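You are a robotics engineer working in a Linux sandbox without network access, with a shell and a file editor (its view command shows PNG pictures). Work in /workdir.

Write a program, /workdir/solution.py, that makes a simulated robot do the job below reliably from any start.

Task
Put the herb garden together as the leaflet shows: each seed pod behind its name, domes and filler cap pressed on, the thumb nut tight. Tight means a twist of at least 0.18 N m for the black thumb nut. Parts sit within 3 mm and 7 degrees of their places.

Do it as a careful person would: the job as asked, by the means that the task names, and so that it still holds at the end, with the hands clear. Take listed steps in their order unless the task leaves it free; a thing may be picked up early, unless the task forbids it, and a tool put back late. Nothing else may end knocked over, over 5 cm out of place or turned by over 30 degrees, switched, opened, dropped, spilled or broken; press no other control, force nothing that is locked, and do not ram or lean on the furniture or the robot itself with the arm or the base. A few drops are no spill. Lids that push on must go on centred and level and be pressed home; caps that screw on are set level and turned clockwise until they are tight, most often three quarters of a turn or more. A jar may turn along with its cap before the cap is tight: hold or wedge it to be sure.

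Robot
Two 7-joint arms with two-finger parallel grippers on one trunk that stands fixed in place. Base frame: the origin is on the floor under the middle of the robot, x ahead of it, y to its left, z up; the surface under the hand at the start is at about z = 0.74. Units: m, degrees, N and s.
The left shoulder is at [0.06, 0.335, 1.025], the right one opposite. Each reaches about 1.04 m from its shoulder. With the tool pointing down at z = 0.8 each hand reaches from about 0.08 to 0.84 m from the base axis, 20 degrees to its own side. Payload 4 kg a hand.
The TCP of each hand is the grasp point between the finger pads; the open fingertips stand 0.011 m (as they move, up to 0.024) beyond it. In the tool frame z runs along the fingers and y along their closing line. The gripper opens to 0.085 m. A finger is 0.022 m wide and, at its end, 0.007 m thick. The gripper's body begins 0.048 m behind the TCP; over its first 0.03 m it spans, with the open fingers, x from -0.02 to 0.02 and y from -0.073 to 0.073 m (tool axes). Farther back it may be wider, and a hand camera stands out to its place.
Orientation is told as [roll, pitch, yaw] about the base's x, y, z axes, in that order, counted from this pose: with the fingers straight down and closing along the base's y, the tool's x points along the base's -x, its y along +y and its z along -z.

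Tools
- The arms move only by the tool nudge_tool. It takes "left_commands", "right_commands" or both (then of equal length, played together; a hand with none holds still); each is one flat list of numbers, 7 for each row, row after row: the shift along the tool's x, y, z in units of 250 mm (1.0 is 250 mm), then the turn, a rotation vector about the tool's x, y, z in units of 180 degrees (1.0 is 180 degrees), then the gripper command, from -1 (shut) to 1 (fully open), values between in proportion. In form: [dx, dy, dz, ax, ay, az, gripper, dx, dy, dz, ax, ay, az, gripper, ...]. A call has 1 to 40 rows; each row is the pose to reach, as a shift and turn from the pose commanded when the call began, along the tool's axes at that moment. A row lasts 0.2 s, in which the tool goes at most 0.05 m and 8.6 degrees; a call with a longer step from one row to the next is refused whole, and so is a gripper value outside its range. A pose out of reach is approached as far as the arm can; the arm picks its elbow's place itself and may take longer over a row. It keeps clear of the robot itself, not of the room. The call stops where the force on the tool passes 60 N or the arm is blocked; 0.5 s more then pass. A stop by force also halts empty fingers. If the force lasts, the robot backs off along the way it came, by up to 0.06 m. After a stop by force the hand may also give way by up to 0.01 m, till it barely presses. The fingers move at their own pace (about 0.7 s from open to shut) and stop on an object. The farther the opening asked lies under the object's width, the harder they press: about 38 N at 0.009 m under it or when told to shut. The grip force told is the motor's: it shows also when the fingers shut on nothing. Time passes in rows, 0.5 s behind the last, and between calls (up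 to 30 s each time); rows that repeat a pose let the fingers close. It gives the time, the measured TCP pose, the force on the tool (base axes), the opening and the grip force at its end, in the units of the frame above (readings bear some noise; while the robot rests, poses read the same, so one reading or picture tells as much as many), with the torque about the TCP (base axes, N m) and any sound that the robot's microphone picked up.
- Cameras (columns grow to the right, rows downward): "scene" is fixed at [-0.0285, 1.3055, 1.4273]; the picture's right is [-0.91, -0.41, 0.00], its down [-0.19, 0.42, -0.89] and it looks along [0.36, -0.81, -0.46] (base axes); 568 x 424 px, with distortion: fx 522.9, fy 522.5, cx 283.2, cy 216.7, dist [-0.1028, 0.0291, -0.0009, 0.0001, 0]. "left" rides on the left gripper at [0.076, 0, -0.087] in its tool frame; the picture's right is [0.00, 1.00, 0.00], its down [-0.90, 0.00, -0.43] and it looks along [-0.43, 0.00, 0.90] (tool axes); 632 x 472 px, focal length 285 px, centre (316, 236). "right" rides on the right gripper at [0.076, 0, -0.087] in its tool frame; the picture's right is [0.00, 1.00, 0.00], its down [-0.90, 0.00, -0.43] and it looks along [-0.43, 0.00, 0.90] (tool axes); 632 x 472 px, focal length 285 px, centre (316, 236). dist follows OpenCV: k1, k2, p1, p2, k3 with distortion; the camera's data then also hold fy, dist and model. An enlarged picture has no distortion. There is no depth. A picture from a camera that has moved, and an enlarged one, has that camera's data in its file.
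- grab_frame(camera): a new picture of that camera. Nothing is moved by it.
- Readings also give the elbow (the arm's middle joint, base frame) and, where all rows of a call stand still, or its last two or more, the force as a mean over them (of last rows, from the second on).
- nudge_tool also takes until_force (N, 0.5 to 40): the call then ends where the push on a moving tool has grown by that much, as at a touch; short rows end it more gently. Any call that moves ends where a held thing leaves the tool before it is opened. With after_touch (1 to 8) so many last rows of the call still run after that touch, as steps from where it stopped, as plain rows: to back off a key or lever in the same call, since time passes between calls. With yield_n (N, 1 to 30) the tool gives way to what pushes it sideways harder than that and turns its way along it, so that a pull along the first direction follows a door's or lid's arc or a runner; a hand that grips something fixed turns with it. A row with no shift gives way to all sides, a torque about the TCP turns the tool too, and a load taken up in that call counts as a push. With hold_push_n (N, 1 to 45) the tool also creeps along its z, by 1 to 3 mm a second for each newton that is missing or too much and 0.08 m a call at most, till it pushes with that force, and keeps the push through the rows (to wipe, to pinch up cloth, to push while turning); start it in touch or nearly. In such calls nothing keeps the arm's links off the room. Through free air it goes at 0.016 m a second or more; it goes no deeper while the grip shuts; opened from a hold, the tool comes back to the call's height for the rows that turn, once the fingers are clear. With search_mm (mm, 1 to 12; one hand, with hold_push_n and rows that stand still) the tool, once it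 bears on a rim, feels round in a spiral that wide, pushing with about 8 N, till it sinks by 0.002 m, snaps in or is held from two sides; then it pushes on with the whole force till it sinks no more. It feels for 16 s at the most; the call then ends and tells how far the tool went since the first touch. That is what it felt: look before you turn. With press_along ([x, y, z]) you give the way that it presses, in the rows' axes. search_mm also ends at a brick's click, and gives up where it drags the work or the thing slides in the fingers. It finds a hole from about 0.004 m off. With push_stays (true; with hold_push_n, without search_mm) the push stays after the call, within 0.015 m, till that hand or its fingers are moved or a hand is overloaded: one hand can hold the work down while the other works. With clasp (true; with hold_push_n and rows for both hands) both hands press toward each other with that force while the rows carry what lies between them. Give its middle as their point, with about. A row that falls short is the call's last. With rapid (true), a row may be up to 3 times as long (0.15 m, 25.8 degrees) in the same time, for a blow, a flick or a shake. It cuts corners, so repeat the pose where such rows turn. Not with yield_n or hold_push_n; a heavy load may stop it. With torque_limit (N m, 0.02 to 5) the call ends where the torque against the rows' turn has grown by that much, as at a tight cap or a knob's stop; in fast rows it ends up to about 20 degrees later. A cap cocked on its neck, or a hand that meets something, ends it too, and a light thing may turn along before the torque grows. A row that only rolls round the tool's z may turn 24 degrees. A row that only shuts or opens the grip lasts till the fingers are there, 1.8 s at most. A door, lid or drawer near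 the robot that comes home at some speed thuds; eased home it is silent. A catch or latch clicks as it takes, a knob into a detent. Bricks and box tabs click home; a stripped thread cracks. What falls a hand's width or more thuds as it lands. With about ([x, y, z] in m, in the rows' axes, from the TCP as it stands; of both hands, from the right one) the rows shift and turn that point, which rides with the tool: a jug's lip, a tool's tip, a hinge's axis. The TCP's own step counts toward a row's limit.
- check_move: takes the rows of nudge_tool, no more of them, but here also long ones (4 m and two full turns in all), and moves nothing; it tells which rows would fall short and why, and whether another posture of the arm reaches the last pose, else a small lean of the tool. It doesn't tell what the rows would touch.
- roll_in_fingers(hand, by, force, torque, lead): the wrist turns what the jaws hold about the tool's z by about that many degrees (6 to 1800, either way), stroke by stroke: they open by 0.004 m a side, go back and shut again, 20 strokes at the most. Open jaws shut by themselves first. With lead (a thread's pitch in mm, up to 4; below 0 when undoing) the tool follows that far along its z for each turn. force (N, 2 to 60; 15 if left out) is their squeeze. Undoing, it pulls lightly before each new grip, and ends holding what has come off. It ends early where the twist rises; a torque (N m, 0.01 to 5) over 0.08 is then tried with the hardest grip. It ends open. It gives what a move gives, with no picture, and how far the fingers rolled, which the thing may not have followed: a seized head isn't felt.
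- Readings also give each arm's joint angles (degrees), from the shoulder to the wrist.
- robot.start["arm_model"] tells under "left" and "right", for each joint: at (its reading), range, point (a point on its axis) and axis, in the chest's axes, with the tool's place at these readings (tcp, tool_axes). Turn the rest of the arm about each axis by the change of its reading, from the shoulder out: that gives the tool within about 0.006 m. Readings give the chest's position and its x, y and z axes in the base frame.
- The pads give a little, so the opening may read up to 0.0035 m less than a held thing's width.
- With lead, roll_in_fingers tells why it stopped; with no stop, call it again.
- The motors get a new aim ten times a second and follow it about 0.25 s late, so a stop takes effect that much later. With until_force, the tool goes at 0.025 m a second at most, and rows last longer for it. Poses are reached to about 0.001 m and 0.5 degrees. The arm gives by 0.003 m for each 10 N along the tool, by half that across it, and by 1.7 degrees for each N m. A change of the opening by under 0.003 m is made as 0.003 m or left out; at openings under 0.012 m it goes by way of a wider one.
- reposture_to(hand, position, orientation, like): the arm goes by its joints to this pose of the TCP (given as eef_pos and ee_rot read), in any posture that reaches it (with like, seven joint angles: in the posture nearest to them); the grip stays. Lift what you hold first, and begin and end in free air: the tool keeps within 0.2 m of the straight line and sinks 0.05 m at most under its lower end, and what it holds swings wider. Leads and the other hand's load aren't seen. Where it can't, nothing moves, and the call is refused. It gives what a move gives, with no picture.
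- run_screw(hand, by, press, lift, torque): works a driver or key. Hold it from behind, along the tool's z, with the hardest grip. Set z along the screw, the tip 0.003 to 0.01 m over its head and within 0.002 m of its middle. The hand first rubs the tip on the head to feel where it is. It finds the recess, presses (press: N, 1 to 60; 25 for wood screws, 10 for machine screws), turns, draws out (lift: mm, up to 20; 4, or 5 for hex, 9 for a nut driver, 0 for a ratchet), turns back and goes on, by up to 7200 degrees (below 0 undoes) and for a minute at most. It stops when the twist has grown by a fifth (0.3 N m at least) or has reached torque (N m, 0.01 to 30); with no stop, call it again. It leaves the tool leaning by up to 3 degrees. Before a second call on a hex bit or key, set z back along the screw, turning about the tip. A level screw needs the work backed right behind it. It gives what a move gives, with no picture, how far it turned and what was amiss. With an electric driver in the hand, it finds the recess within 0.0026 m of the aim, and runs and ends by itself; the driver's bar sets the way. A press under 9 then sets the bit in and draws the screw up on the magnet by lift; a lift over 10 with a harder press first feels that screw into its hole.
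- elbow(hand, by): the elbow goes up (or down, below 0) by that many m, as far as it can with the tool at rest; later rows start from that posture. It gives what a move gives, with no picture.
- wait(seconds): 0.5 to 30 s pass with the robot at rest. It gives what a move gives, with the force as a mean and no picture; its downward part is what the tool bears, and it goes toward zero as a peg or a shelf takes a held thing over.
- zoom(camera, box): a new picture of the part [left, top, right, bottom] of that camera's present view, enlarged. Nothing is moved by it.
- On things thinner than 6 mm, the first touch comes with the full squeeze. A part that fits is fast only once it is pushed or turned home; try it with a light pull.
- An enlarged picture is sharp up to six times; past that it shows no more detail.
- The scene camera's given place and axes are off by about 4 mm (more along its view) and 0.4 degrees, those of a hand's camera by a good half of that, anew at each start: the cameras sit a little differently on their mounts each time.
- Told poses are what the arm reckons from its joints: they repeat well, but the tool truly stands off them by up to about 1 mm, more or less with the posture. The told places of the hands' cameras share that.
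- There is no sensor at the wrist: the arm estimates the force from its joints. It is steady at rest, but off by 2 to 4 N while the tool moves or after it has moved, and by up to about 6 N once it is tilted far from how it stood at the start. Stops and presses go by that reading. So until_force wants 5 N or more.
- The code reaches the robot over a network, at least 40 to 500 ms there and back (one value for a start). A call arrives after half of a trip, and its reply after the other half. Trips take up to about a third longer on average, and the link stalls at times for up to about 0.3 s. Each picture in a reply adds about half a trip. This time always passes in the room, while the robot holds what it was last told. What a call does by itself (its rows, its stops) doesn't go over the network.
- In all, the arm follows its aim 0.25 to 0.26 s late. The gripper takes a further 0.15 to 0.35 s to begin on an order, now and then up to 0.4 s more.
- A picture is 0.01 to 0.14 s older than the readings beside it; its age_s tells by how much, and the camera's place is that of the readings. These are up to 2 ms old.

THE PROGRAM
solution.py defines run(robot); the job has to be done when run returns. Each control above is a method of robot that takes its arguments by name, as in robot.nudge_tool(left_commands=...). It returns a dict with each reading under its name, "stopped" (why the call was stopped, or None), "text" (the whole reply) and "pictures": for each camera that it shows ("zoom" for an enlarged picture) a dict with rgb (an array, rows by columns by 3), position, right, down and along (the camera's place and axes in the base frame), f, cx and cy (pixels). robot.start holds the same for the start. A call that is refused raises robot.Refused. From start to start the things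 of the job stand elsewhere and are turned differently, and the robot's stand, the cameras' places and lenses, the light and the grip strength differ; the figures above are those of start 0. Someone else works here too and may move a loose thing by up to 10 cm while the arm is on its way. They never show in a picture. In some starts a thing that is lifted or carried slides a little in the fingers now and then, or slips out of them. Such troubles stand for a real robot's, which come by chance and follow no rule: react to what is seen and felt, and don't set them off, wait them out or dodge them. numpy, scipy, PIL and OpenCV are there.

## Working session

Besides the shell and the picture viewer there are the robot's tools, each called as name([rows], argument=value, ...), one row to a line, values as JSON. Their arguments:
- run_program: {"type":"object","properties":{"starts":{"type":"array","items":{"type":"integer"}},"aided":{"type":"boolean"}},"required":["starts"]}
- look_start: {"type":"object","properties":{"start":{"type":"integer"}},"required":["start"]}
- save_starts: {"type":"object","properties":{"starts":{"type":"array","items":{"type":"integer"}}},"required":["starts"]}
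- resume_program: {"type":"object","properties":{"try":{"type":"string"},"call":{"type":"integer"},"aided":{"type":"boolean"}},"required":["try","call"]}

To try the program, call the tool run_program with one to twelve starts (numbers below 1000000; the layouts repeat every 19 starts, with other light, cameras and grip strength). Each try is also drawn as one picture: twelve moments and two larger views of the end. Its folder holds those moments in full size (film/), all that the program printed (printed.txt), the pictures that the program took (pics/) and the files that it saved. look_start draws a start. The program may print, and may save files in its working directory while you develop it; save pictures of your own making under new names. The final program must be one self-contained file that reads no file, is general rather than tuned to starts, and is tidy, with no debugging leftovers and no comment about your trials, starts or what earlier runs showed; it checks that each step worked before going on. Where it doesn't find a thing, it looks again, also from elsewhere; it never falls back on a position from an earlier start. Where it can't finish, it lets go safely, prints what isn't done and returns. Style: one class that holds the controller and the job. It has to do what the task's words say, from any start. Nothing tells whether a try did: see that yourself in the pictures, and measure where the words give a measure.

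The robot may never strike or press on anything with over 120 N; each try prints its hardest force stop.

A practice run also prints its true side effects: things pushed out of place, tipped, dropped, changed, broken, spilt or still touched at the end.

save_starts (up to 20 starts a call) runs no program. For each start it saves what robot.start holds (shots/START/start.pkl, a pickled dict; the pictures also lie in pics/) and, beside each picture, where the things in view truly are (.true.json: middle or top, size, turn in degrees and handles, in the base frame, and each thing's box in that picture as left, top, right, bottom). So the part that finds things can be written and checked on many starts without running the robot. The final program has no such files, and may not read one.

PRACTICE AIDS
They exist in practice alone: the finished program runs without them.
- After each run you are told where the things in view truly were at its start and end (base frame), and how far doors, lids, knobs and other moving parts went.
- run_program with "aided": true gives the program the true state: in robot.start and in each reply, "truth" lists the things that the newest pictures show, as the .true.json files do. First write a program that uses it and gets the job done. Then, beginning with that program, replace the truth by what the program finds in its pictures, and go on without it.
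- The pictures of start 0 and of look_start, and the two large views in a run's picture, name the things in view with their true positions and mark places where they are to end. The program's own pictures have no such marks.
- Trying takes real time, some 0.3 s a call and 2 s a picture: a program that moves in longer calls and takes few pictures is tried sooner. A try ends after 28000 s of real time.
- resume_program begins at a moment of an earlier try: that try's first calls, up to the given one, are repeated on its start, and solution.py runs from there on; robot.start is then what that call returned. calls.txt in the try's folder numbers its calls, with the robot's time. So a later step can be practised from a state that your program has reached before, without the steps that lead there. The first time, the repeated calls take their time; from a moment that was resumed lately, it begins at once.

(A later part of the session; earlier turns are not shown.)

run_program(starts=[81,82,83,84,85,86,87,88,89,90,91,92])

```text
start 81: the program ran to its end; ended at 834 s after 383 calls; force stops 0; side effects: none; picture: runs/026_start81/film.png
truly, at the start (base frame, m): herb trough middle [0.555, -0.088, 0.776], turned -87.0 degrees; grey planter deck middle [0.388, -0.121, 0.755], turned -88.0 degrees; net basket middle [0.403, -0.334, 0.768], turned -107.0 degrees; green basil pod middle [0.511, -0.361, 0.767], turned -62.0 degrees; net basket middle [0.484, -0.585, 0.768], turned 101.0 degrees; purple chive pod middle [0.329, -0.409, 0.767], turned 167.0 degrees; net basket middle [0.599, -0.361, 0.768], turned 107.0 degrees; yellow dill pod middle [0.698, -0.379, 0.767], turned -110.0 degrees; net basket middle [0.704, -0.185, 0.768], turned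 -88.0 degrees; red thyme pod middle [0.501, -0.421, 0.767], turned -105.0 degrees; orange dipstick middle [0.801, -0.079, 0.775], turned -118.0 degrees; lamp post middle [0.62, 0.145, 0.836], turned -90.0 degrees; white lamp hood middle [0.543, 0.273, 0.75], turned -10.0 degrees; clear dome middle [0.415, -0.427, 0.758], turned 89.0 degrees; clear dome middle [0.366, -0.525, 0.758], turned -93.0 degrees; clear dome middle [0.583, -0.438, 0.758], turned -90.0 degrees
truly, at the end (base frame, m): herb trough middle [0.504, -0.081, 0.776], turned -87.0 degrees; grey planter deck middle [0.486, -0.082, 0.819], turned -87.0 degrees; net basket middle [0.471, 0.034, 0.798], turned -42.0 degrees; green basil pod middle [0.471, 0.035, 0.813], turned 2.0 degrees; net basket middle [0.475, -0.031, 0.798], turned 178.0 degrees; purple chive pod middle [0.474, -0.032, 0.813], turned -145.0 degrees; net basket middle [0.481, -0.131, 0.798], turned 136.0 degrees; yellow dill pod middle [0.482, -0.131, 0.813], turned -79.0 degrees; net basket middle [0.483, -0.198, 0.798], turned -86.0 degrees; red thyme pod middle [0.483, -0.198, 0.813], turned -73.0 degrees; orange dipstick middle [0.517, 0.003, 0.795], turned 5.0 degrees; lamp post middle [0.563, -0.078, 0.861], turned -87.0 degrees; white lamp hood middle [0.515, -0.08, 0.929], turned -87.0 degrees; clear dome middle [0.475, -0.031, 0.837], turned 136.0 degrees; clear dome middle [0.471, 0.034, 0.837], turned -11.0 degrees; clear dome middle [0.481, -0.131, 0.837], turned -59.0 degrees
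The herb garden is put together.

start 82: the program ran to its end; ended at 704 s after 376 calls; force stops 0; side effects: none; picture: runs/026_start82/film.png
truly, at the start (base frame, m): herb trough middle [0.65, -0.098, 0.776], turned 95.0 degrees; grey planter deck middle [0.469, -0.082, 0.755], turned -91.0 degrees; net basket middle [0.451, -0.364, 0.768], turned -112.0 degrees; green basil pod middle [0.659, -0.358, 0.767], turned -80.0 degrees; net basket middle [0.531, -0.351, 0.768], turned -29.0 degrees; purple chive pod middle [0.431, -0.445, 0.767], turned -107.0 degrees; net basket middle [0.853, -0.579, 0.768], turned -72.0 degrees; yellow dill pod middle [0.726, -0.401, 0.767], turned -67.0 degrees; net basket middle [0.771, -0.33, 0.768], turned -68.0 degrees; red thyme pod middle [0.527, -0.434, 0.767], turned -113.0 degrees; orange dipstick middle [0.514, 0.243, 0.775], turned -173.0 degrees; lamp post middle [0.72, 0.145, 0.836], turned -90.0 degrees; white lamp hood middle [0.645, 0.354, 0.75], turned -177.0 degrees; clear dome middle [0.448, -0.545, 0.758], turned -79.0 degrees; clear dome middle [0.551, -0.55, 0.758], turned -146.0 degrees; clear dome middle [0.643, -0.451, 0.758], turned 27.0 degrees
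truly, at the end (base frame, m): herb trough middle [0.545, -0.058, 0.776], turned 94.0 degrees; grey planter deck middle [0.563, -0.056, 0.819], turned 94.0 degrees; net basket middle [0.58, -0.171, 0.798], turned -93.0 degrees; green basil pod middle [0.58, -0.17, 0.813], turned -61.0 degrees; net basket middle [0.574, -0.105, 0.798], turned -7.0 degrees; purple chive pod middle [0.573, -0.104, 0.813], turned -48.0 degrees; net basket middle [0.564, 0.061, 0.798], turned 37.0 degrees; yellow dill pod middle [0.566, -0.004, 0.813], turned -32.0 degrees; net basket middle [0.567, -0.005, 0.798], turned -20.0 degrees; red thyme pod middle [0.564, 0.061, 0.813], turned -64.0 degrees; orange dipstick middle [0.533, -0.141, 0.795], turned 146.0 degrees; lamp post middle [0.486, -0.062, 0.861], turned -86.0 degrees; white lamp hood middle [0.534, -0.058, 0.929], turned 94.0 degrees; clear dome middle [0.58, -0.171, 0.837], turned -28.0 degrees; clear dome middle [0.574, -0.105, 0.837], turned -96.0 degrees; clear dome middle [0.567, -0.005, 0.837], turned 78.0 degrees
The herb garden is put together.

start 83: the program ran to its end; ended at 716 s after 402 calls; force stops 0; side effects: none; picture: runs/026_start83/film.png
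truly, at the start (base frame, m): herb trough middle [0.711, -0.078, 0.776], turned 4.0 degrees; grey planter deck middle [0.463, 0.027, 0.755], turned -91.0 degrees; net basket middle [0.456, -0.234, 0.768], turned 153.0 degrees; green basil pod middle [0.557, -0.348, 0.767], turned -123.0 degrees; net basket middle [0.452, -0.489, 0.768], turned -7.0 degrees; purple chive pod middle [0.418, -0.307, 0.767], turned 138.0 degrees; net basket middle [0.586, -0.243, 0.768], turned 112.0 degrees; yellow dill pod middle [0.656, -0.233, 0.767], turned -116.0 degrees; net basket middle [0.757, -0.403, 0.768], turned -104.0 degrees; red thyme pod middle [0.488, -0.347, 0.767], turned -154.0 degrees; orange dipstick middle [0.609, 0.205, 0.775], turned 157.0 degrees; lamp post middle [0.67, 0.245, 0.836], turned -90.0 degrees; white lamp hood middle [0.516, 0.464, 0.75], turned 16.0 degrees; clear dome middle [0.391, -0.405, 0.758], turned -79.0 degrees; clear dome middle [0.507, -0.415, 0.758], turned -84.0 degrees; clear dome middle [0.597, -0.435, 0.758], turned -77.0 degrees
truly, at the end (base frame, m): herb trough middle [0.553, -0.059, 0.776], turned 4.0 degrees; grey planter deck middle [0.555, -0.077, 0.819], turned 4.0 degrees; net basket middle [0.506, -0.088, 0.798], turned 159.0 degrees; green basil pod middle [0.44, -0.095, 0.813], turned -85.0 degrees; net basket middle [0.441, -0.094, 0.798], turned 48.0 degrees; purple chive pod middle [0.506, -0.088, 0.813], turned 156.0 degrees; net basket middle [0.605, -0.08, 0.798], turned 115.0 degrees; yellow dill pod middle [0.606, -0.08, 0.813], turned -97.0 degrees; net basket middle [0.672, -0.075, 0.798], turned -71.0 degrees; red thyme pod middle [0.672, -0.076, 0.813], turned -136.0 degrees; orange dipstick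 middle [0.47, -0.046, 0.795], turned 86.0 degrees; lamp post middle [0.548, -0.001, 0.861], turned -86.0 degrees; white lamp hood middle [0.551, -0.049, 0.929], turned 5.0 degrees; clear dome middle [0.441, -0.094, 0.837], turned -29.0 degrees; clear dome middle [0.506, -0.088, 0.837], turned -50.0 degrees; clear dome middle [0.605, -0.08, 0.837], turned -44.0 degrees
The herb garden is put together.

start 84: the program ran to its end; ended at 775 s after 414 calls; force stops 0; side effects: none; picture: runs/026_start84/film.png
truly, at the start (base frame, m): herb trough middle [0.549, -0.045, 0.776], turned -90.0 degrees; grey planter deck middle [0.386, -0.084, 0.755], turned -92.0 degrees; net basket middle [0.399, -0.29, 0.768], turned 170.0 degrees; green basil pod middle [0.469, -0.278, 0.767], turned -108.0 degrees; net basket middle [0.754, -0.094, 0.768], turned -47.0 degrees; purple chive pod middle [0.373, -0.36, 0.767], turned -59.0 degrees; net basket middle [0.598, -0.275, 0.768], turned 97.0 degrees; yellow dill pod middle [0.733, -0.37, 0.767], turned -129.0 degrees; net basket middle [0.682, -0.187, 0.768], turned -105.0 degrees; red thyme pod middle [0.529, -0.312, 0.767], turned 72.0 degrees; orange dipstick middle [0.686, 0.273, 0.775], turned 71.0 degrees; lamp post middle [0.62, 0.195, 0.836], turned -90.0 degrees; white lamp hood middle [0.474, 0.304, 0.75], turned -178.0 degrees; clear dome middle [0.44, -0.537, 0.758], turned -80.0 degrees; clear dome middle [0.444, -0.438, 0.758], turned 48.0 degrees; clear dome middle [0.549, -0.437, 0.758], turned -115.0 degrees
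truly, at the end (base frame, m): herb trough middle [0.537, -0.039, 0.776], turned -94.0 degrees; grey planter deck middle [0.519, -0.038, 0.819], turned -93.0 degrees; net basket middle [0.518, 0.078, 0.798], turned -163.0 degrees; green basil pod middle [0.519, 0.077, 0.813], turned -76.0 degrees; net basket middle [0.505, -0.152, 0.798], turned -5.0 degrees; purple chive pod middle [0.514, 0.012, 0.813], turned -18.0 degrees; net basket middle [0.514, 0.013, 0.798], turned 138.0 degrees; yellow dill pod middle [0.506, -0.087, 0.813], turned -86.0 degrees; net basket middle [0.507, -0.087, 0.798], turned -93.0 degrees; red thyme pod middle [0.505, -0.153, 0.813], turned 80.0 degrees; orange dipstick middle [0.56, 0.043, 0.795], turned 52.0 degrees; lamp post middle [0.596, -0.043, 0.861], turned -94.0 degrees; white lamp hood middle [0.548, -0.039, 0.929], turned -94.0 degrees; clear dome middle [0.518, 0.078, 0.837], turned -7.0 degrees; clear dome middle [0.514, 0.013, 0.837], turned 107.0 degrees; clear dome middle [0.507, -0.087, 0.837], turned -67.0 degrees
Trying again, as the post slipped out of the fingers.
The herb garden is put together.

start 85: the program ran to its end; ended at 684 s after 377 calls; force stops 0; side effects: none; picture: runs/026_start85/film.png
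truly, at the start (base frame, m): herb trough middle [0.495, -0.052, 0.776], turned -89.0 degrees; grey planter deck middle [0.298, -0.001, 0.755], turned -101.0 degrees; net basket middle [0.501, -0.283, 0.768], turned 157.0 degrees; green basil pod middle [0.381, -0.324, 0.767], turned -123.0 degrees; net basket middle [0.37, -0.58, 0.768], turned 107.0 degrees; purple chive pod middle [0.261, -0.368, 0.767], turned -101.0 degrees; net basket middle [0.268, -0.561, 0.768], turned 29.0 degrees; yellow dill pod middle [0.576, -0.398, 0.767], turned -8.0 degrees; net basket middle [0.629, -0.302, 0.768], turned -177.0 degrees; red thyme pod middle [0.259, -0.263, 0.767], turned -55.0 degrees; orange dipstick middle [0.603, 0.145, 0.775], turned -52.0 degrees; lamp post middle [0.52, 0.195, 0.836], turned -90.0 degrees; white lamp hood middle [0.362, 0.425, 0.75], turned 7.0 degrees; clear dome middle [0.256, -0.475, 0.758], turned -77.0 degrees; clear dome middle [0.351, -0.429, 0.758], turned -60.0 degrees; clear dome middle [0.442, -0.469, 0.758], turned -88.0 degrees
truly, at the end (base frame, m): herb trough middle [0.494, -0.052, 0.776], turned -89.0 degrees; grey planter deck middle [0.477, -0.051, 0.819], turned -89.0 degrees; net basket middle [0.47, -0.102, 0.798], turned -172.0 degrees; green basil pod middle [0.466, 0.066, 0.813], turned -74.0 degrees; net basket middle [0.468, 0.0, 0.798], turned -178.0 degrees; purple chive pod middle [0.468, 0.0, 0.813], turned -55.0 degrees; net basket middle [0.467, 0.065, 0.798], turned 121.0 degrees; yellow dill pod middle [0.471, -0.102, 0.813], turned 37.0 degrees; net basket middle [0.471, -0.167, 0.798], turned -145.0 degrees; red thyme pod middle [0.47, -0.167, 0.813], turned -54.0 degrees; orange dipstick middle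 [0.512, 0.032, 0.795], turned -67.0 degrees; lamp post middle [0.553, -0.05, 0.861], turned -89.0 degrees; white lamp hood middle [0.505, -0.05, 0.929], turned -89.0 degrees; clear dome middle [0.467, 0.065, 0.837], turned -1.0 degrees; clear dome middle [0.468, 0.0, 0.837], turned 1.0 degrees; clear dome middle [0.47, -0.102, 0.837], turned -43.0 degrees
The herb garden is put together.

start 86: the program ran to its end; ended at 907 s after 435 calls; force stops 0; side effects: none; picture: runs/026_start86/film.png
truly, at the start (base frame, m): herb trough middle [0.588, 0.131, 0.776], turned -90.0 degrees; grey planter deck middle [0.43, 0.1, 0.755], turned -91.0 degrees; net basket middle [0.535, -0.095, 0.768], turned -65.0 degrees; green basil pod middle [0.704, -0.154, 0.767], turned -33.0 degrees; net basket middle [0.784, -0.401, 0.768], turned -14.0 degrees; purple chive pod middle [0.429, -0.239, 0.767], turned 22.0 degrees; net basket middle [0.41, -0.111, 0.768], turned -152.0 degrees; yellow dill pod middle [0.782, -0.208, 0.767], turned -67.0 degrees; net basket middle [0.46, -0.412, 0.768], turned 125.0 degrees; red thyme pod middle [0.548, -0.251, 0.767], turned 156.0 degrees; orange dipstick middle [0.722, 0.094, 0.775], turned -39.0 degrees; lamp post middle [0.67, 0.345, 0.836], turned -90.0 degrees; white lamp hood middle [0.567, 0.529, 0.75], turned -85.0 degrees; clear dome middle [0.428, -0.331, 0.758], turned -89.0 degrees; clear dome middle [0.513, -0.332, 0.758], turned -93.0 degrees; clear dome middle [0.591, -0.313, 0.758], turned -90.0 degrees
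truly, at the end (base frame, m): herb trough middle [0.462, 0.102, 0.776], turned -90.0 degrees; grey planter deck middle [0.443, 0.103, 0.819], turned -90.0 degrees; net basket middle [0.435, 0.054, 0.798], turned -76.0 degrees; green basil pod middle [0.436, 0.221, 0.813], turned 12.0 degrees; net basket middle [0.437, -0.012, 0.798], turned 61.0 degrees; purple chive pod middle [0.434, 0.155, 0.813], turned 52.0 degrees; net basket middle [0.436, 0.22, 0.798], turned -121.0 degrees; yellow dill pod middle [0.435, 0.054, 0.813], turned -151.0 degrees; net basket middle [0.434, 0.154, 0.798], turned -174.0 degrees; red thyme pod middle [0.437, -0.011, 0.813], turned -159.0 degrees; orange dipstick middle [0.479, 0.187, 0.795], turned -145.0 degrees; lamp post middle [0.521, 0.103, 0.861], turned -90.0 degrees; white lamp hood middle [0.473, 0.102, 0.929], turned -90.0 degrees; clear dome middle [0.436, 0.22, 0.837], turned -13.0 degrees; clear dome middle [0.434, 0.154, 0.837], turned -17.0 degrees; clear dome middle [0.435, 0.054, 0.837], turned -46.0 degrees
Trying again, as the dill slipped out of the fingers.
The herb garden is put together.

start 87: the program ran to its end; ended at 814 s after 389 calls; force stops 0; side effects: none; picture: runs/026_start87/film.png
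truly, at the start (base frame, m): herb trough middle [0.506, -0.083, 0.776], turned -93.0 degrees; grey planter deck middle [0.332, -0.072, 0.755], turned -92.0 degrees; net basket middle [0.316, -0.345, 0.768], turned 28.0 degrees; green basil pod middle [0.401, -0.375, 0.767], turned -67.0 degrees; net basket middle [0.47, -0.307, 0.768], turned -123.0 degrees; purple chive pod middle [0.383, -0.311, 0.767], turned 164.0 degrees; net basket middle [0.688, -0.092, 0.768], turned -62.0 degrees; yellow dill pod middle [0.711, -0.404, 0.767], turned 33.0 degrees; net basket middle [0.691, -0.253, 0.768], turned 105.0 degrees; red thyme pod middle [0.306, -0.41, 0.767], turned 8.0 degrees; orange dipstick middle [0.447, 0.228, 0.775], turned -19.0 degrees; lamp post middle [0.57, 0.145, 0.836], turned -90.0 degrees; white lamp hood middle [0.368, 0.373, 0.75], turned 9.0 degrees; clear dome middle [0.349, -0.577, 0.758], turned -92.0 degrees; clear dome middle [0.385, -0.446, 0.758], turned 4.0 degrees; clear dome middle [0.487, -0.498, 0.758], turned -90.0 degrees
truly, at the end (base frame, m): herb trough middle [0.493, -0.075, 0.776], turned -95.0 degrees; grey planter deck middle [0.475, -0.074, 0.819], turned -94.0 degrees; net basket middle [0.476, 0.043, 0.798], turned 69.0 degrees; green basil pod middle [0.475, 0.042, 0.813], turned -11.0 degrees; net basket middle [0.471, -0.022, 0.798], turned -81.0 degrees; purple chive pod middle [0.471, -0.022, 0.813], turned -171.0 degrees; net basket middle [0.464, -0.123, 0.798], turned -51.0 degrees; yellow dill pod middle [0.465, -0.123, 0.813], turned 74.0 degrees; net basket middle [0.458, -0.19, 0.798], turned 141.0 degrees; red thyme pod middle [0.458, -0.19, 0.813], turned 73.0 degrees; orange dipstick middle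 [0.517, 0.006, 0.795], turned 21.0 degrees; lamp post middle [0.551, -0.08, 0.861], turned -95.0 degrees; white lamp hood middle [0.504, -0.076, 0.929], turned -95.0 degrees; clear dome middle [0.476, 0.043, 0.837], turned -6.0 degrees; clear dome middle [0.471, -0.022, 0.837], turned 59.0 degrees; clear dome middle [0.464, -0.123, 0.837], turned -49.0 degrees
The herb garden is put together.

start 88: the program ran to its end; ended at 796 s after 398 calls; force stops 0; side effects: none; picture: runs/026_start88/film.png
truly, at the start (base frame, m): herb trough middle [0.607, 0.059, 0.776], turned -5.0 degrees; grey planter deck middle [0.33, 0.095, 0.755], turned -83.0 degrees; net basket middle [0.497, -0.436, 0.768], turned 41.0 degrees; green basil pod middle [0.63, -0.086, 0.767], turned -113.0 degrees; net basket middle [0.49, -0.111, 0.768], turned -106.0 degrees; purple chive pod middle [0.306, -0.159, 0.767], turned -76.0 degrees; net basket middle [0.684, -0.249, 0.768], turned 145.0 degrees; yellow dill pod middle [0.46, -0.209, 0.767], turned -111.0 degrees; net basket middle [0.689, -0.372, 0.768], turned -177.0 degrees; red thyme pod middle [0.388, -0.178, 0.767], turned -53.0 degrees; orange dipstick middle [0.485, 0.221, 0.775], turned 82.0 degrees; lamp post middle [0.57, 0.345, 0.836], turned -90.0 degrees; white lamp hood middle [0.513, 0.504, 0.75], turned 168.0 degrees; clear dome middle [0.307, -0.243, 0.758], turned -94.0 degrees; clear dome middle [0.396, -0.299, 0.758], turned -108.0 degrees; clear dome middle [0.537, -0.207, 0.758], turned -178.0 degrees
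truly, at the end (base frame, m): herb trough middle [0.537, 0.049, 0.776], turned -6.0 degrees; grey planter deck middle [0.536, 0.031, 0.819], turned -6.0 degrees; net basket middle [0.486, 0.029, 0.798], turned 95.0 degrees; green basil pod middle [0.42, 0.037, 0.813], turned -67.0 degrees; net basket middle [0.42, 0.036, 0.798], turned -66.0 degrees; purple chive pod middle [0.485, 0.03, 0.813], turned -63.0 degrees; net basket middle [0.586, 0.018, 0.798], turned 168.0 degrees; net basket middle [0.651, 0.011, 0.798], turned -140.0 degrees; red thyme pod middle [0.652, 0.01, 0.813], turned -45.0 degrees; orange dipstick middle [0.458, 0.076, 0.795], turned 61.0 degrees; lamp post middle [0.543, 0.107, 0.861], turned -96.0 degrees; white lamp hood middle [0.538, 0.06, 0.929], turned -6.0 degrees; clear dome middle [0.42, 0.036, 0.837], turned -67.0 degrees; clear dome middle [0.486, 0.029, 0.837], turned -68.0 degrees; clear dome middle [0.651, 0.011, 0.837], turned -156.0 degrees; clear dome middle [0.586, 0.018, 0.837], turned -35.0 degrees
The herb garden is put together.

start 89: the program ran to its end; ended at 699 s after 397 calls; force stops 0; side effects: none; picture: runs/026_start89/film.png
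truly, at the start (base frame, m): herb trough middle [0.635, -0.007, 0.776], turned -84.0 degrees; grey planter deck middle [0.449, -0.082, 0.755], turned 83.0 degrees; net basket middle [0.439, -0.503, 0.768], turned -141.0 degrees; green basil pod middle [0.575, -0.292, 0.767], turned -127.0 degrees; net basket middle [0.556, -0.497, 0.768], turned 110.0 degrees; purple chive pod middle [0.385, -0.299, 0.767], turned -63.0 degrees; net basket middle [0.872, -0.335, 0.768], turned -51.0 degrees; yellow dill pod middle [0.736, -0.292, 0.767], turned 69.0 degrees; net basket middle [0.762, -0.489, 0.768], turned -165.0 degrees; red thyme pod middle [0.631, -0.309, 0.767], turned -72.0 degrees; orange dipstick middle [0.779, -0.085, 0.775], turned 175.0 degrees; lamp post middle [0.67, 0.245, 0.836], turned -90.0 degrees; white lamp hood middle [0.542, 0.482, 0.75], turned -172.0 degrees; clear dome middle [0.475, -0.326, 0.758], turned -158.0 degrees; clear dome middle [0.444, -0.414, 0.758], turned -90.0 degrees; clear dome middle [0.579, -0.405, 0.758], turned 100.0 degrees
truly, at the end (base frame, m): herb trough middle [0.557, 0.022, 0.776], turned -84.0 degrees; grey planter deck middle [0.54, 0.02, 0.819], turned -84.0 degrees; net basket middle [0.521, 0.135, 0.798], turned -70.0 degrees; green basil pod middle [0.521, 0.135, 0.813], turned -84.0 degrees; net basket middle [0.528, 0.069, 0.798], turned 165.0 degrees; purple chive pod middle [0.527, 0.07, 0.813], turned -28.0 degrees; net basket middle [0.543, -0.097, 0.798], turned 14.0 degrees; yellow dill pod middle [0.538, -0.03, 0.813], turned 105.0 degrees; net basket middle [0.537, -0.03, 0.798], turned -114.0 degrees; red thyme pod middle [0.542, -0.096, 0.813], turned -52.0 degrees; orange dipstick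 middle [0.568, 0.106, 0.795], turned 31.0 degrees; lamp post middle [0.615, 0.027, 0.861], turned -84.0 degrees; white lamp hood middle [0.568, 0.021, 0.929], turned -85.0 degrees; clear dome middle [0.528, 0.069, 0.837], turned -121.0 degrees; clear dome middle [0.521, 0.135, 0.837], turned -40.0 degrees; clear dome middle [0.537, -0.03, 0.837], turned 135.0 degrees
The herb garden is put together.

start 90: the program ran to its end; ended at 757 s after 411 calls; force stops 0; side effects: none; picture: runs/026_start90/film.png
truly, at the start (base frame, m): herb trough middle [0.569, -0.164, 0.776], turned -18.0 degrees; grey planter deck middle [0.264, -0.057, 0.755], turned -84.0 degrees; net basket middle [0.261, -0.615, 0.768], turned 135.0 degrees; green basil pod middle [0.446, -0.344, 0.767], turned -84.0 degrees; net basket middle [0.573, -0.642, 0.768], turned 96.0 degrees; purple chive pod middle [0.299, -0.396, 0.767], turned -89.0 degrees; net basket middle [0.311, -0.275, 0.768], turned -151.0 degrees; yellow dill pod middle [0.599, -0.363, 0.767], turned -85.0 degrees; net basket middle [0.523, -0.358, 0.768], turned 46.0 degrees; red thyme pod middle [0.247, -0.385, 0.767], turned -84.0 degrees; orange dipstick middle [0.431, 0.001, 0.775], turned 111.0 degrees; lamp post middle [0.52, 0.145, 0.836], turned -90.0 degrees; white lamp hood middle [0.51, 0.324, 0.75], turned -40.0 degrees; clear dome middle [0.247, -0.462, 0.758], turned -176.0 degrees; clear dome middle [0.374, -0.451, 0.758], turned -100.0 degrees; clear dome middle [0.454, -0.465, 0.758], turned -83.0 degrees
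truly, at the end (base frame, m): herb trough middle [0.489, -0.109, 0.776], turned -16.0 degrees; grey planter deck middle [0.484, -0.125, 0.819], turned -16.0 degrees; net basket middle [0.372, -0.1, 0.798], turned -137.0 degrees; green basil pod middle [0.371, -0.101, 0.813], turned -35.0 degrees; net basket middle [0.593, -0.165, 0.798], turned 139.0 degrees; purple chive pod middle [0.434, -0.119, 0.813], turned -77.0 degrees; net basket middle [0.433, -0.119, 0.798], turned -168.0 degrees; yellow dill pod middle [0.53, -0.147, 0.813], turned -57.0 degrees; net basket middle [0.531, -0.146, 0.798], turned 78.0 degrees; red thyme pod middle [0.592, -0.164, 0.813], turned -40.0 degrees; orange dipstick middle [0.415, -0.067, 0.795], turned 110.0 degrees; lamp post middle [0.506, -0.052, 0.861], turned -106.0 degrees; white lamp hood middle [0.493, -0.099, 0.929], turned -16.0 degrees; clear dome middle [0.372, -0.1, 0.837], turned -99.0 degrees; clear dome middle [0.433, -0.119, 0.837], turned -61.0 degrees; clear dome middle [0.531, -0.146, 0.837], turned -43.0 degrees
The herb garden is put together.

start 91: the program ran to its end; ended at 907 s after 466 calls; force stops 0; side effects: none; picture: runs/026_start91/film.png
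truly, at the start (base frame, m): herb trough middle [0.61, -0.018, 0.776], turned -91.0 degrees; grey planter deck middle [0.421, -0.061, 0.755], turned -88.0 degrees; net basket middle [0.423, -0.295, 0.768], turned -72.0 degrees; green basil pod middle [0.568, -0.334, 0.767], turned -80.0 degrees; net basket middle [0.532, -0.539, 0.768], turned 32.0 degrees; purple chive pod middle [0.518, -0.297, 0.767], turned -97.0 degrees; net basket middle [0.644, -0.277, 0.768], turned -170.0 degrees; yellow dill pod middle [0.668, -0.383, 0.767], turned 25.0 degrees; net basket middle [0.833, -0.347, 0.768], turned -141.0 degrees; red thyme pod middle [0.575, -0.265, 0.767], turned -82.0 degrees; orange dipstick middle [0.722, 0.047, 0.775], turned 13.0 degrees; lamp post middle [0.67, 0.195, 0.836], turned -90.0 degrees; white lamp hood middle [0.512, 0.362, 0.75], turned -176.0 degrees; clear dome middle [0.407, -0.44, 0.758], turned -83.0 degrees; clear dome middle [0.517, -0.414, 0.758], turned -87.0 degrees; clear dome middle [0.593, -0.443, 0.758], turned -81.0 degrees
truly, at the end (base frame, m): herb trough middle [0.569, -0.057, 0.776], turned -90.0 degrees; grey planter deck middle [0.551, -0.057, 0.819], turned -90.0 degrees; net basket middle [0.542, 0.06, 0.798], turned -28.0 degrees; green basil pod middle [0.543, 0.06, 0.813], turned -11.0 degrees; net basket middle [0.541, -0.007, 0.798], turned 90.0 degrees; purple chive pod middle [0.541, -0.007, 0.813], turned -69.0 degrees; net basket middle [0.542, -0.106, 0.798], turned 145.0 degrees; yellow dill pod middle [0.542, -0.106, 0.813], turned 52.0 degrees; net basket middle [0.541, -0.173, 0.798], turned -64.0 degrees; red thyme pod middle [0.542, -0.172, 0.813], turned -68.0 degrees; orange dipstick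 middle [0.587, 0.027, 0.795], turned -92.0 degrees; lamp post middle [0.627, -0.058, 0.861], turned -90.0 degrees; white lamp hood middle [0.58, -0.057, 0.929], turned -90.0 degrees; clear dome middle [0.542, 0.06, 0.837], turned -22.0 degrees; clear dome middle [0.541, -0.007, 0.837], turned -29.0 degrees; clear dome middle [0.542, -0.106, 0.837], turned -36.0 degrees
Trying again, as the deck was not seen well enough to calibrate on.
Trying again, as the dome slipped out of the fingers.
Trying again, as the post slipped out of the fingers.
The herb garden is put together.

start 92: the program ran to its end; ended at 949 s after 413 calls; force stops 0; side effects: none; picture: runs/026_start92/film.png
truly, at the start (base frame, m): herb trough middle [0.694, 0.051, 0.776], turned -176.0 degrees; grey planter deck middle [0.44, 0.015, 0.755], turned -85.0 degrees; net basket middle [0.569, -0.123, 0.768], turned 137.0 degrees; green basil pod middle [0.642, -0.209, 0.767], turned -104.0 degrees; net basket middle [0.528, -0.205, 0.768], turned -105.0 degrees; purple chive pod middle [0.454, -0.293, 0.767], turned -92.0 degrees; net basket middle [0.401, -0.196, 0.768], turned 17.0 degrees; yellow dill pod middle [0.698, -0.176, 0.767], turned -95.0 degrees; net basket middle [0.73, -0.092, 0.768], turned 165.0 degrees; red thyme pod middle [0.506, -0.272, 0.767], turned -104.0 degrees; orange dipstick middle [0.365, 0.354, 0.775], turned -92.0 degrees; lamp post middle [0.67, 0.295, 0.836], turned -90.0 degrees; white lamp hood middle [0.577, 0.499, 0.75], turned -34.0 degrees; clear dome middle [0.481, -0.456, 0.758], turned 92.0 degrees; clear dome middle [0.446, -0.364, 0.758], turned -104.0 degrees; clear dome middle [0.532, -0.345, 0.758], turned -102.0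 degrees
truly, at the end (base frame, m): herb trough middle [0.524, 0.0, 0.776], turned -175.0 degrees; grey planter deck middle [0.521, 0.018, 0.819], turned -175.0 degrees; net basket middle [0.472, 0.022, 0.798], turned 156.0 degrees; green basil pod middle [0.637, 0.037, 0.813], turned -85.0 degrees; net basket middle [0.57, 0.03, 0.798], turned -111.0 degrees; purple chive pod middle [0.57, 0.03, 0.813], turned -67.0 degrees; net basket middle [0.636, 0.037, 0.798], turned 55.0 degrees; yellow dill pod middle [0.472, 0.021, 0.813], turned -73.0 degrees; net basket middle [0.406, 0.015, 0.798], turned -155.0 degrees; red thyme pod middle [0.406, 0.014, 0.813], turned -51.0 degrees; orange dipstick middle [0.607, -0.011, 0.795], turned -133.0 degrees; lamp post middle [0.529, -0.058, 0.861], turned -85.0 degrees; white lamp hood middle [0.525, -0.011, 0.929], turned -175.0 degrees; clear dome middle [0.57, 0.03, 0.837], turned 147.0 degrees; clear dome middle [0.636, 0.037, 0.837], turned -70.0 degrees; clear dome middle [0.472, 0.022, 0.837], turned -56.0 degrees
Trying again, as the deck slipped out of the fingers.
The herb garden is put together.
```

```bash
cd /workdir; ls runs/026_start88 runs/026_start88/film; ls runs/026_start88/pics | tail -6; tail -30 runs/026_start88/calls.txt | cut -c1-250
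```

```text
runs/026_start88:
calls.txt
film
film.png
pics
printed.txt
solution.py

runs/026_start88/film:
00_0s.png
01_28s.png
02_66s.png
03_118s.png
04_148s.png
05_188s.png
06_237s.png
07_295s.png
08_380s.png
09_526s.png
10_653s.png
11_796s.png
423_left.json
423_left.png
426_right.json
426_right.png
444_right.json
444_right.png
369 728.9 s nudge_tool
370 733.6 s nudge_tool
371 735.1 s nudge_tool
372 739.4 s nudge_tool
373 740.5 s nudge_tool
374 742.2 s nudge_tool
375 743.5 s nudge_tool
376 744.6 s nudge_tool
377 744.8 s grab_frame
378 748.5 s nudge_tool
379 753.7 s nudge_tool
380 753.9 s grab_frame
381 756.6 s nudge_tool
382 758.5 s nudge_tool
383 759.8 s nudge_tool
384 761.5 s nudge_tool
385 762.9 s nudge_tool
386 768.1 s nudge_tool
387 772.0 s nudge_tool
388 773.6 s nudge_tool
389 774.8 s nudge_tool
390 776.9 s nudge_tool
391 777.9 s nudge_tool
392 779.2 s nudge_tool
393 780.9 s nudge_tool
394 782.2 s nudge_tool
395 785.9 s nudge_tool
396 790.6 s nudge_tool
397 790.9 s grab_frame
398 795.7 s nudge_tool
```

View /workdir/runs/026_start88/film.png

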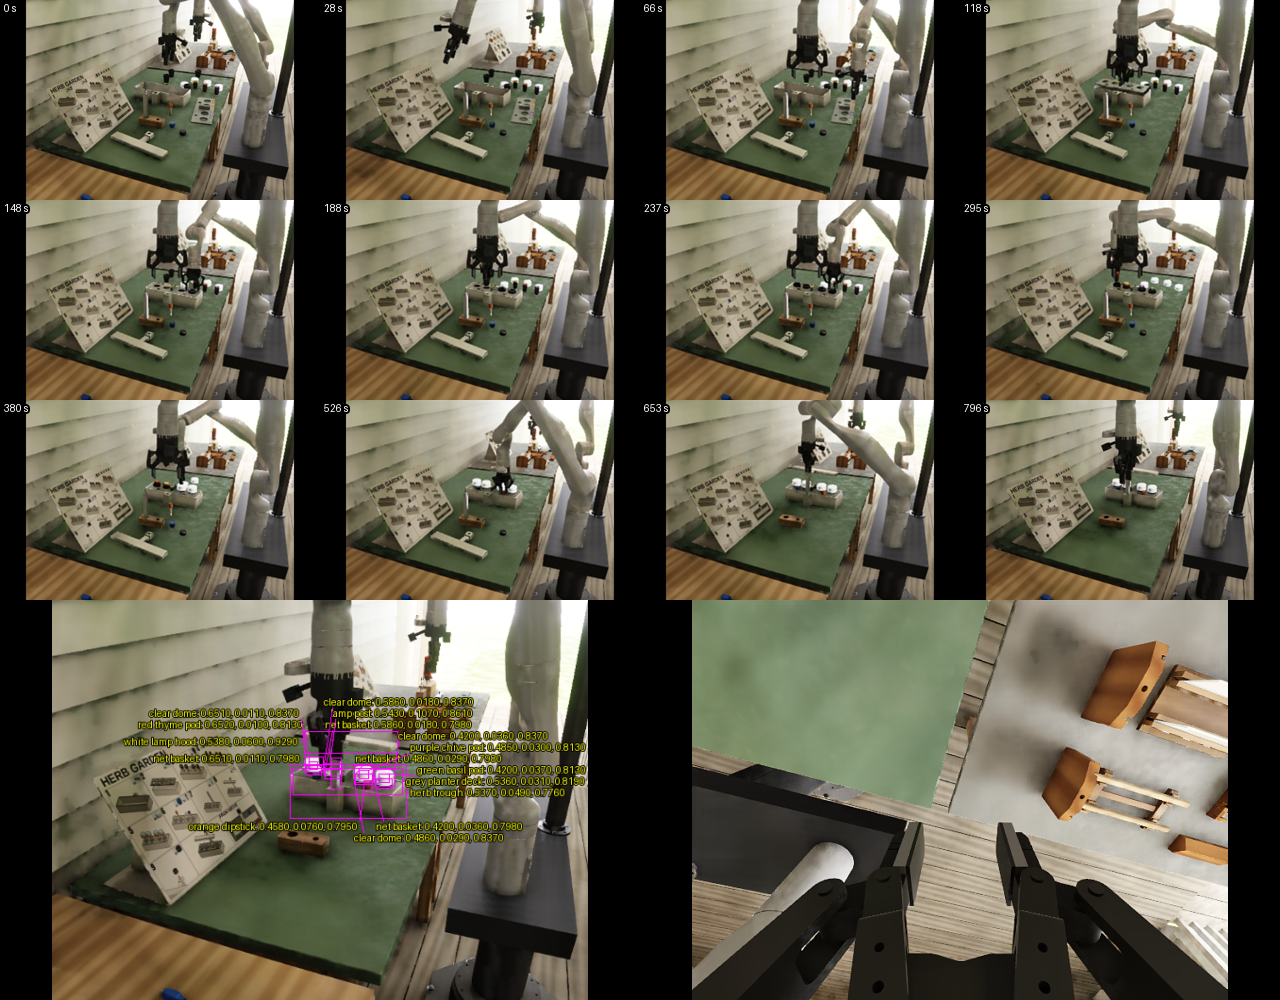

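```bash
cd /workdir; ls runs/026_start88/pics | grep png | tail -8; cat > chk2.py <<'EOF'
import sys,glob,cv2,numpy as np,json
run=int(sys.argv[1]); ims=[]
for s in map(int,sys.argv[2:]):
    calls=[l.split() for l in open(f'runs/{run:03d}_start{s}/calls.txt') if l[0].isdigit()]
    fs=sorted(glob.glob(f'runs/{run:03d}_start{s}/pics/*.png'))
    f=fs[-1]; print(s,len(fs),f)
    im=cv2.imread(f)[70:330,110:520].copy()
    im=cv2.resize(im,None,fx=1.5,fy=1.5,interpolation=cv2.INTER_CUBIC)
    cv2.putText(im,str(s),(5,25),0,.9,(0,255,255),2); ims.append(im)
while len(ims)%3: ims.append(ims[0]*0)
cv2.imwrite('v/m1.png',np.vstack([np.hstack(ims[i:i+3]) for i in range(0,len(ims),3)]))
EOF
python chk2.py 26 81 82 83 84 85 86 87 88 89 90 91 92
```

```text
355_left.png
357_left.png
359_left.png
363_left.png
364_zoom.png
423_left.png
426_right.png
444_right.png
81 95 runs/026_start81/pics/430_right.png
82 95 runs/026_start82/pics/422_left.png
83 95 runs/026_start83/pics/447_right.png
84 105 runs/026_start84/pics/460_right.png
85 96 runs/026_start85/pics/422_right.png
86 112 runs/026_start86/pics/484_left.png
87 95 runs/026_start87/pics/436_right.png
88 96 runs/026_start88/pics/444_right.png
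89 95 runs/026_start89/pics/442_left.png
90 95 runs/026_start90/pics/455_left.png
91 129 runs/026_start91/pics/514_right.png
92 107 runs/026_start92/pics/464_left.png
```

View /workdir/v/m1.png

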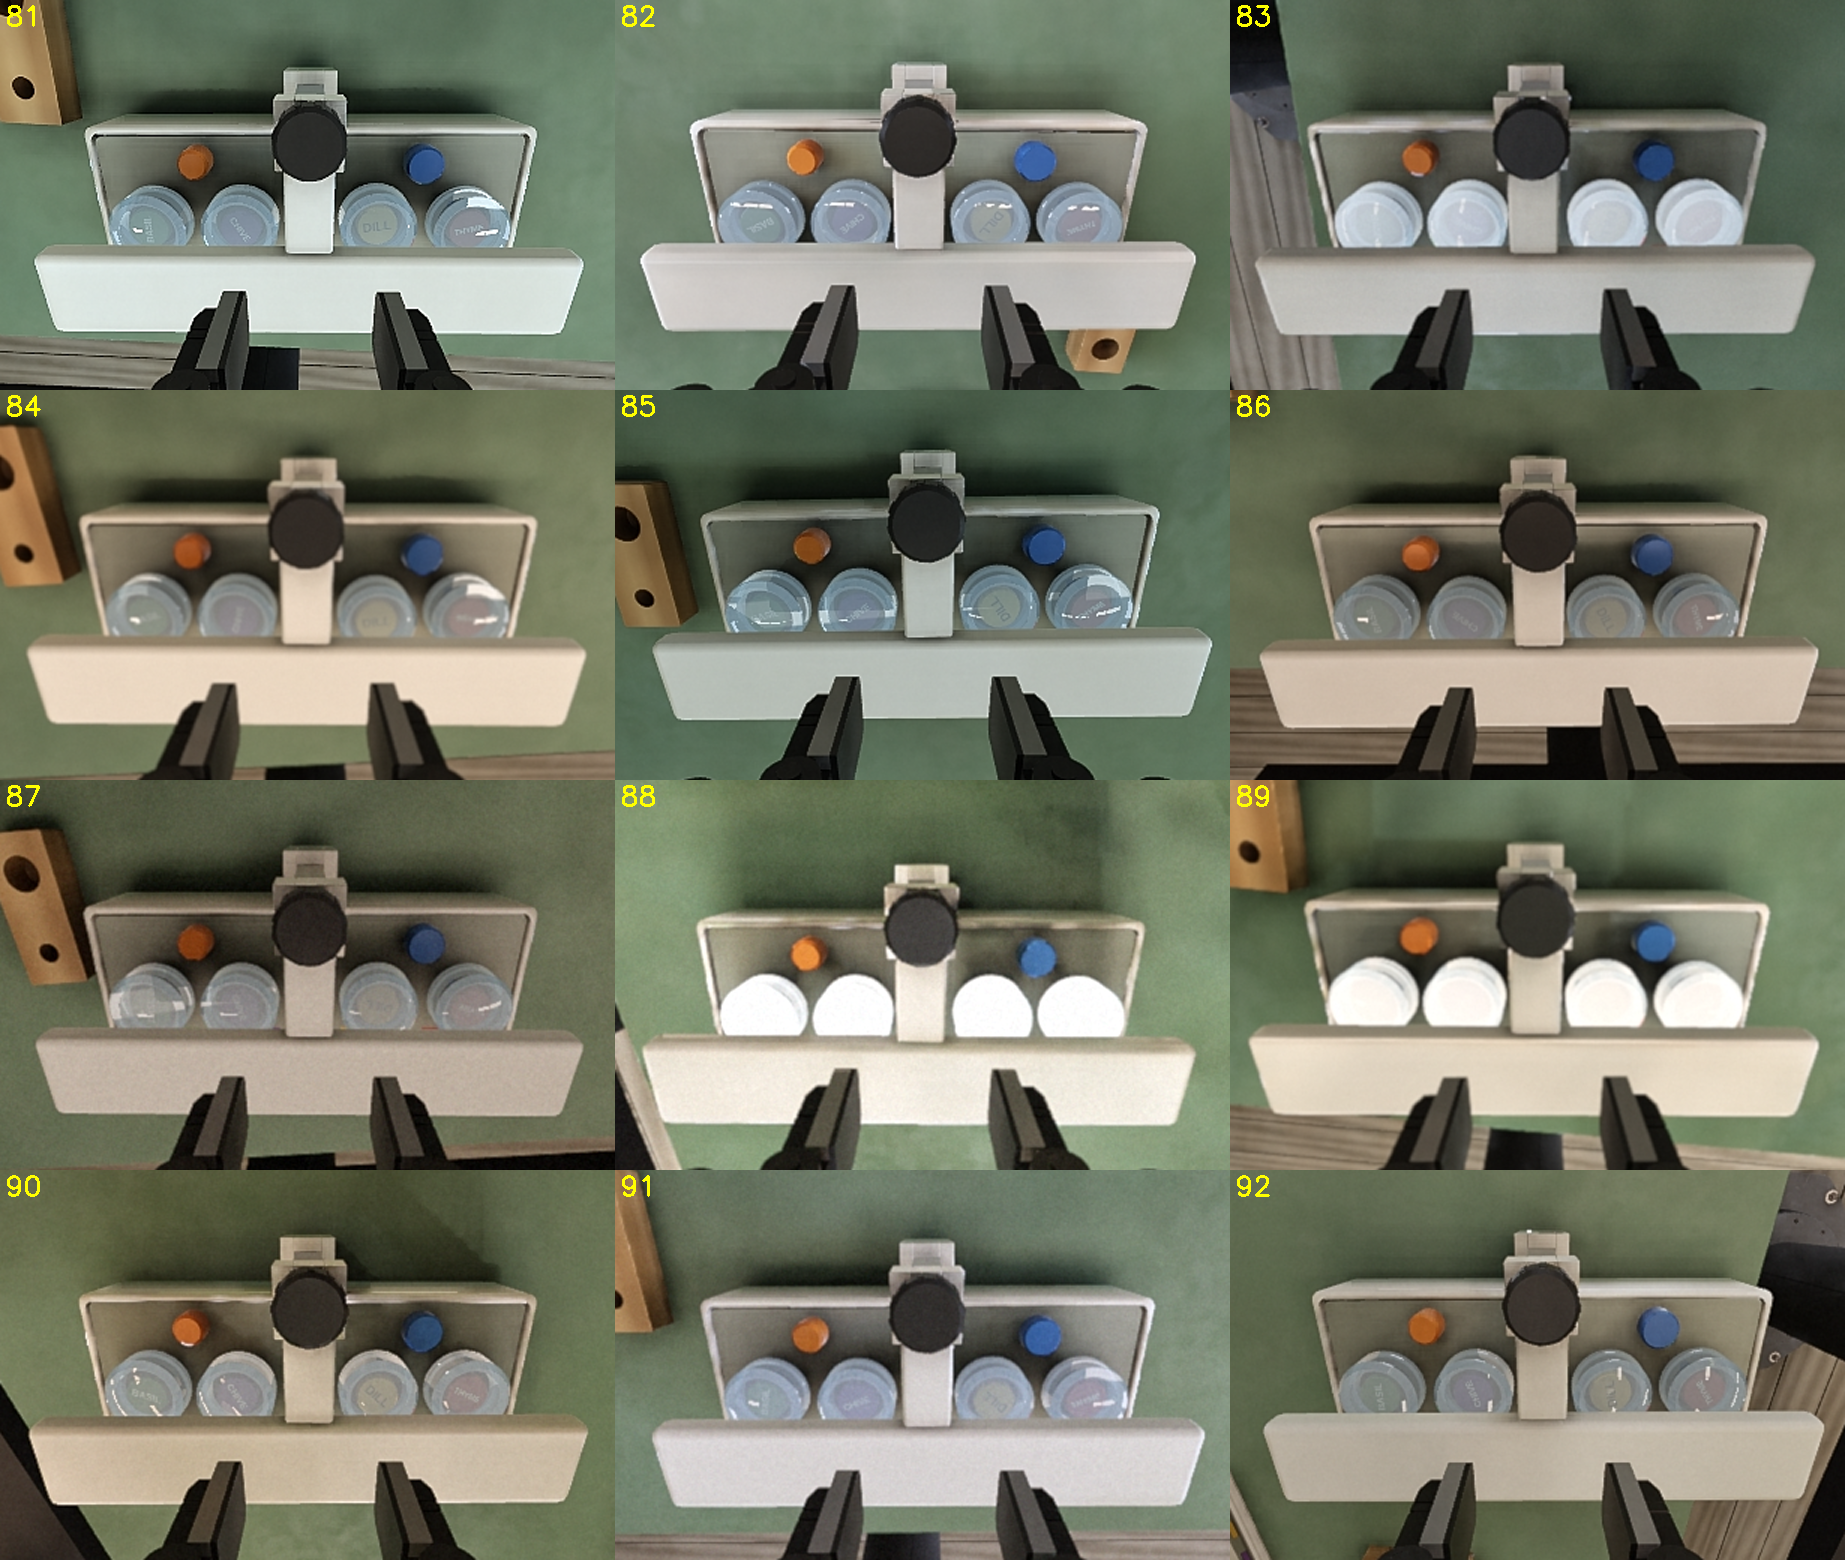

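```bash
cd /workdir; ls runs/026_start88/pics/*.png | xargs -n1 basename | tr '\n' ' '; echo; ls runs/026_start91/pics/*.png | xargs -n1 basename | head -34 | tr '\n' ' '; python - <<'EOF'
import glob,cv2,numpy as np
fs=sorted(glob.glob('runs/026_start88/pics/*.png'))
a=[fs[i] for i in (47,51,55,59)]
fs=sorted(glob.glob('runs/026_start91/pics/*.png'))
b=fs[7:19]
ims=[]
for f in a+b:
    im=cv2.resize(cv2.imread(f),(474,354),interpolation=cv2.INTER_AREA); cv2.putText(im,f[14:16]+' '+f.split('/')[-1],(5,25),0,.7,(0,255,255),2); ims.append(im)
cv2.imwrite('v/m1.png',np.vstack([np.hstack(ims[i:i+4]) for i in range(0,16,4)]))
EOF
```

```text
000_left.png 000_right.png 000_scene.png 001_left.png 002_right.png 006_right.png 008_right.png 011_right.png 013_right.png 017_left.png 019_left.png 022_left.png 024_left.png 027_left.png 029_left.png 033_left.png 037_right.png 040_right.png 044_right.png 048_right.png 050_right.png 056_right.png 064_right.png 075_right.png 077_right.png 080_right.png 085_right.png 092_right.png 095_right.png 098_right.png 103_right.png 109_right.png 112_right.png 114_right.png 118_right.png 125_right.png 128_right.png 130_right.png 134_right.png 141_right.png 143_right.png 146_right.png 150_right.png 157_right.png 159_right.png 161_right.png 166_right.png 172_right.png 174_right.png 177_right.png 181_right.png 188_right.png 190_right.png 192_right.png 196_right.png 203_right.png 205_right.png 208_right.png 212_right.png 223_right.png 225_right.png 228_right.png 232_right.png 241_right.png 243_right.png 245_right.png 250_right.png 264_right.png 267_right.png 269_right.png 273_right.png 282_right.png 285_left.png 288_left.png 292_left.png 307_left.png 309_left.png 311_left.png 315_left.png 322_left.png 324_zoom.png 326_zoom.png 330_left.png 337_left.png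 340_left.png 342_left.png 347_left.png 348_zoom.png 355_left.png 357_left.png 359_left.png 363_left.png 364_zoom.png 423_left.png 426_right.png 444_right.png 
000_left.png 000_right.png 000_scene.png 001_left.png 002_right.png 006_right.png 008_right.png 010_right.png 013_right.png 017_left.png 019_left.png 022_left.png 024_left.png 027_left.png 029_left.png 030_left.png 031_right.png 035_right.png 038_right.png 040_right.png 043_right.png 047_left.png 049_left.png 052_left.png 054_left.png 057_left.png 059_left.png 063_left.png 067_right.png 070_right.png 074_right.png 078_right.png 080_right.png 085_right.png xargs: basename: terminated by signal 13
```

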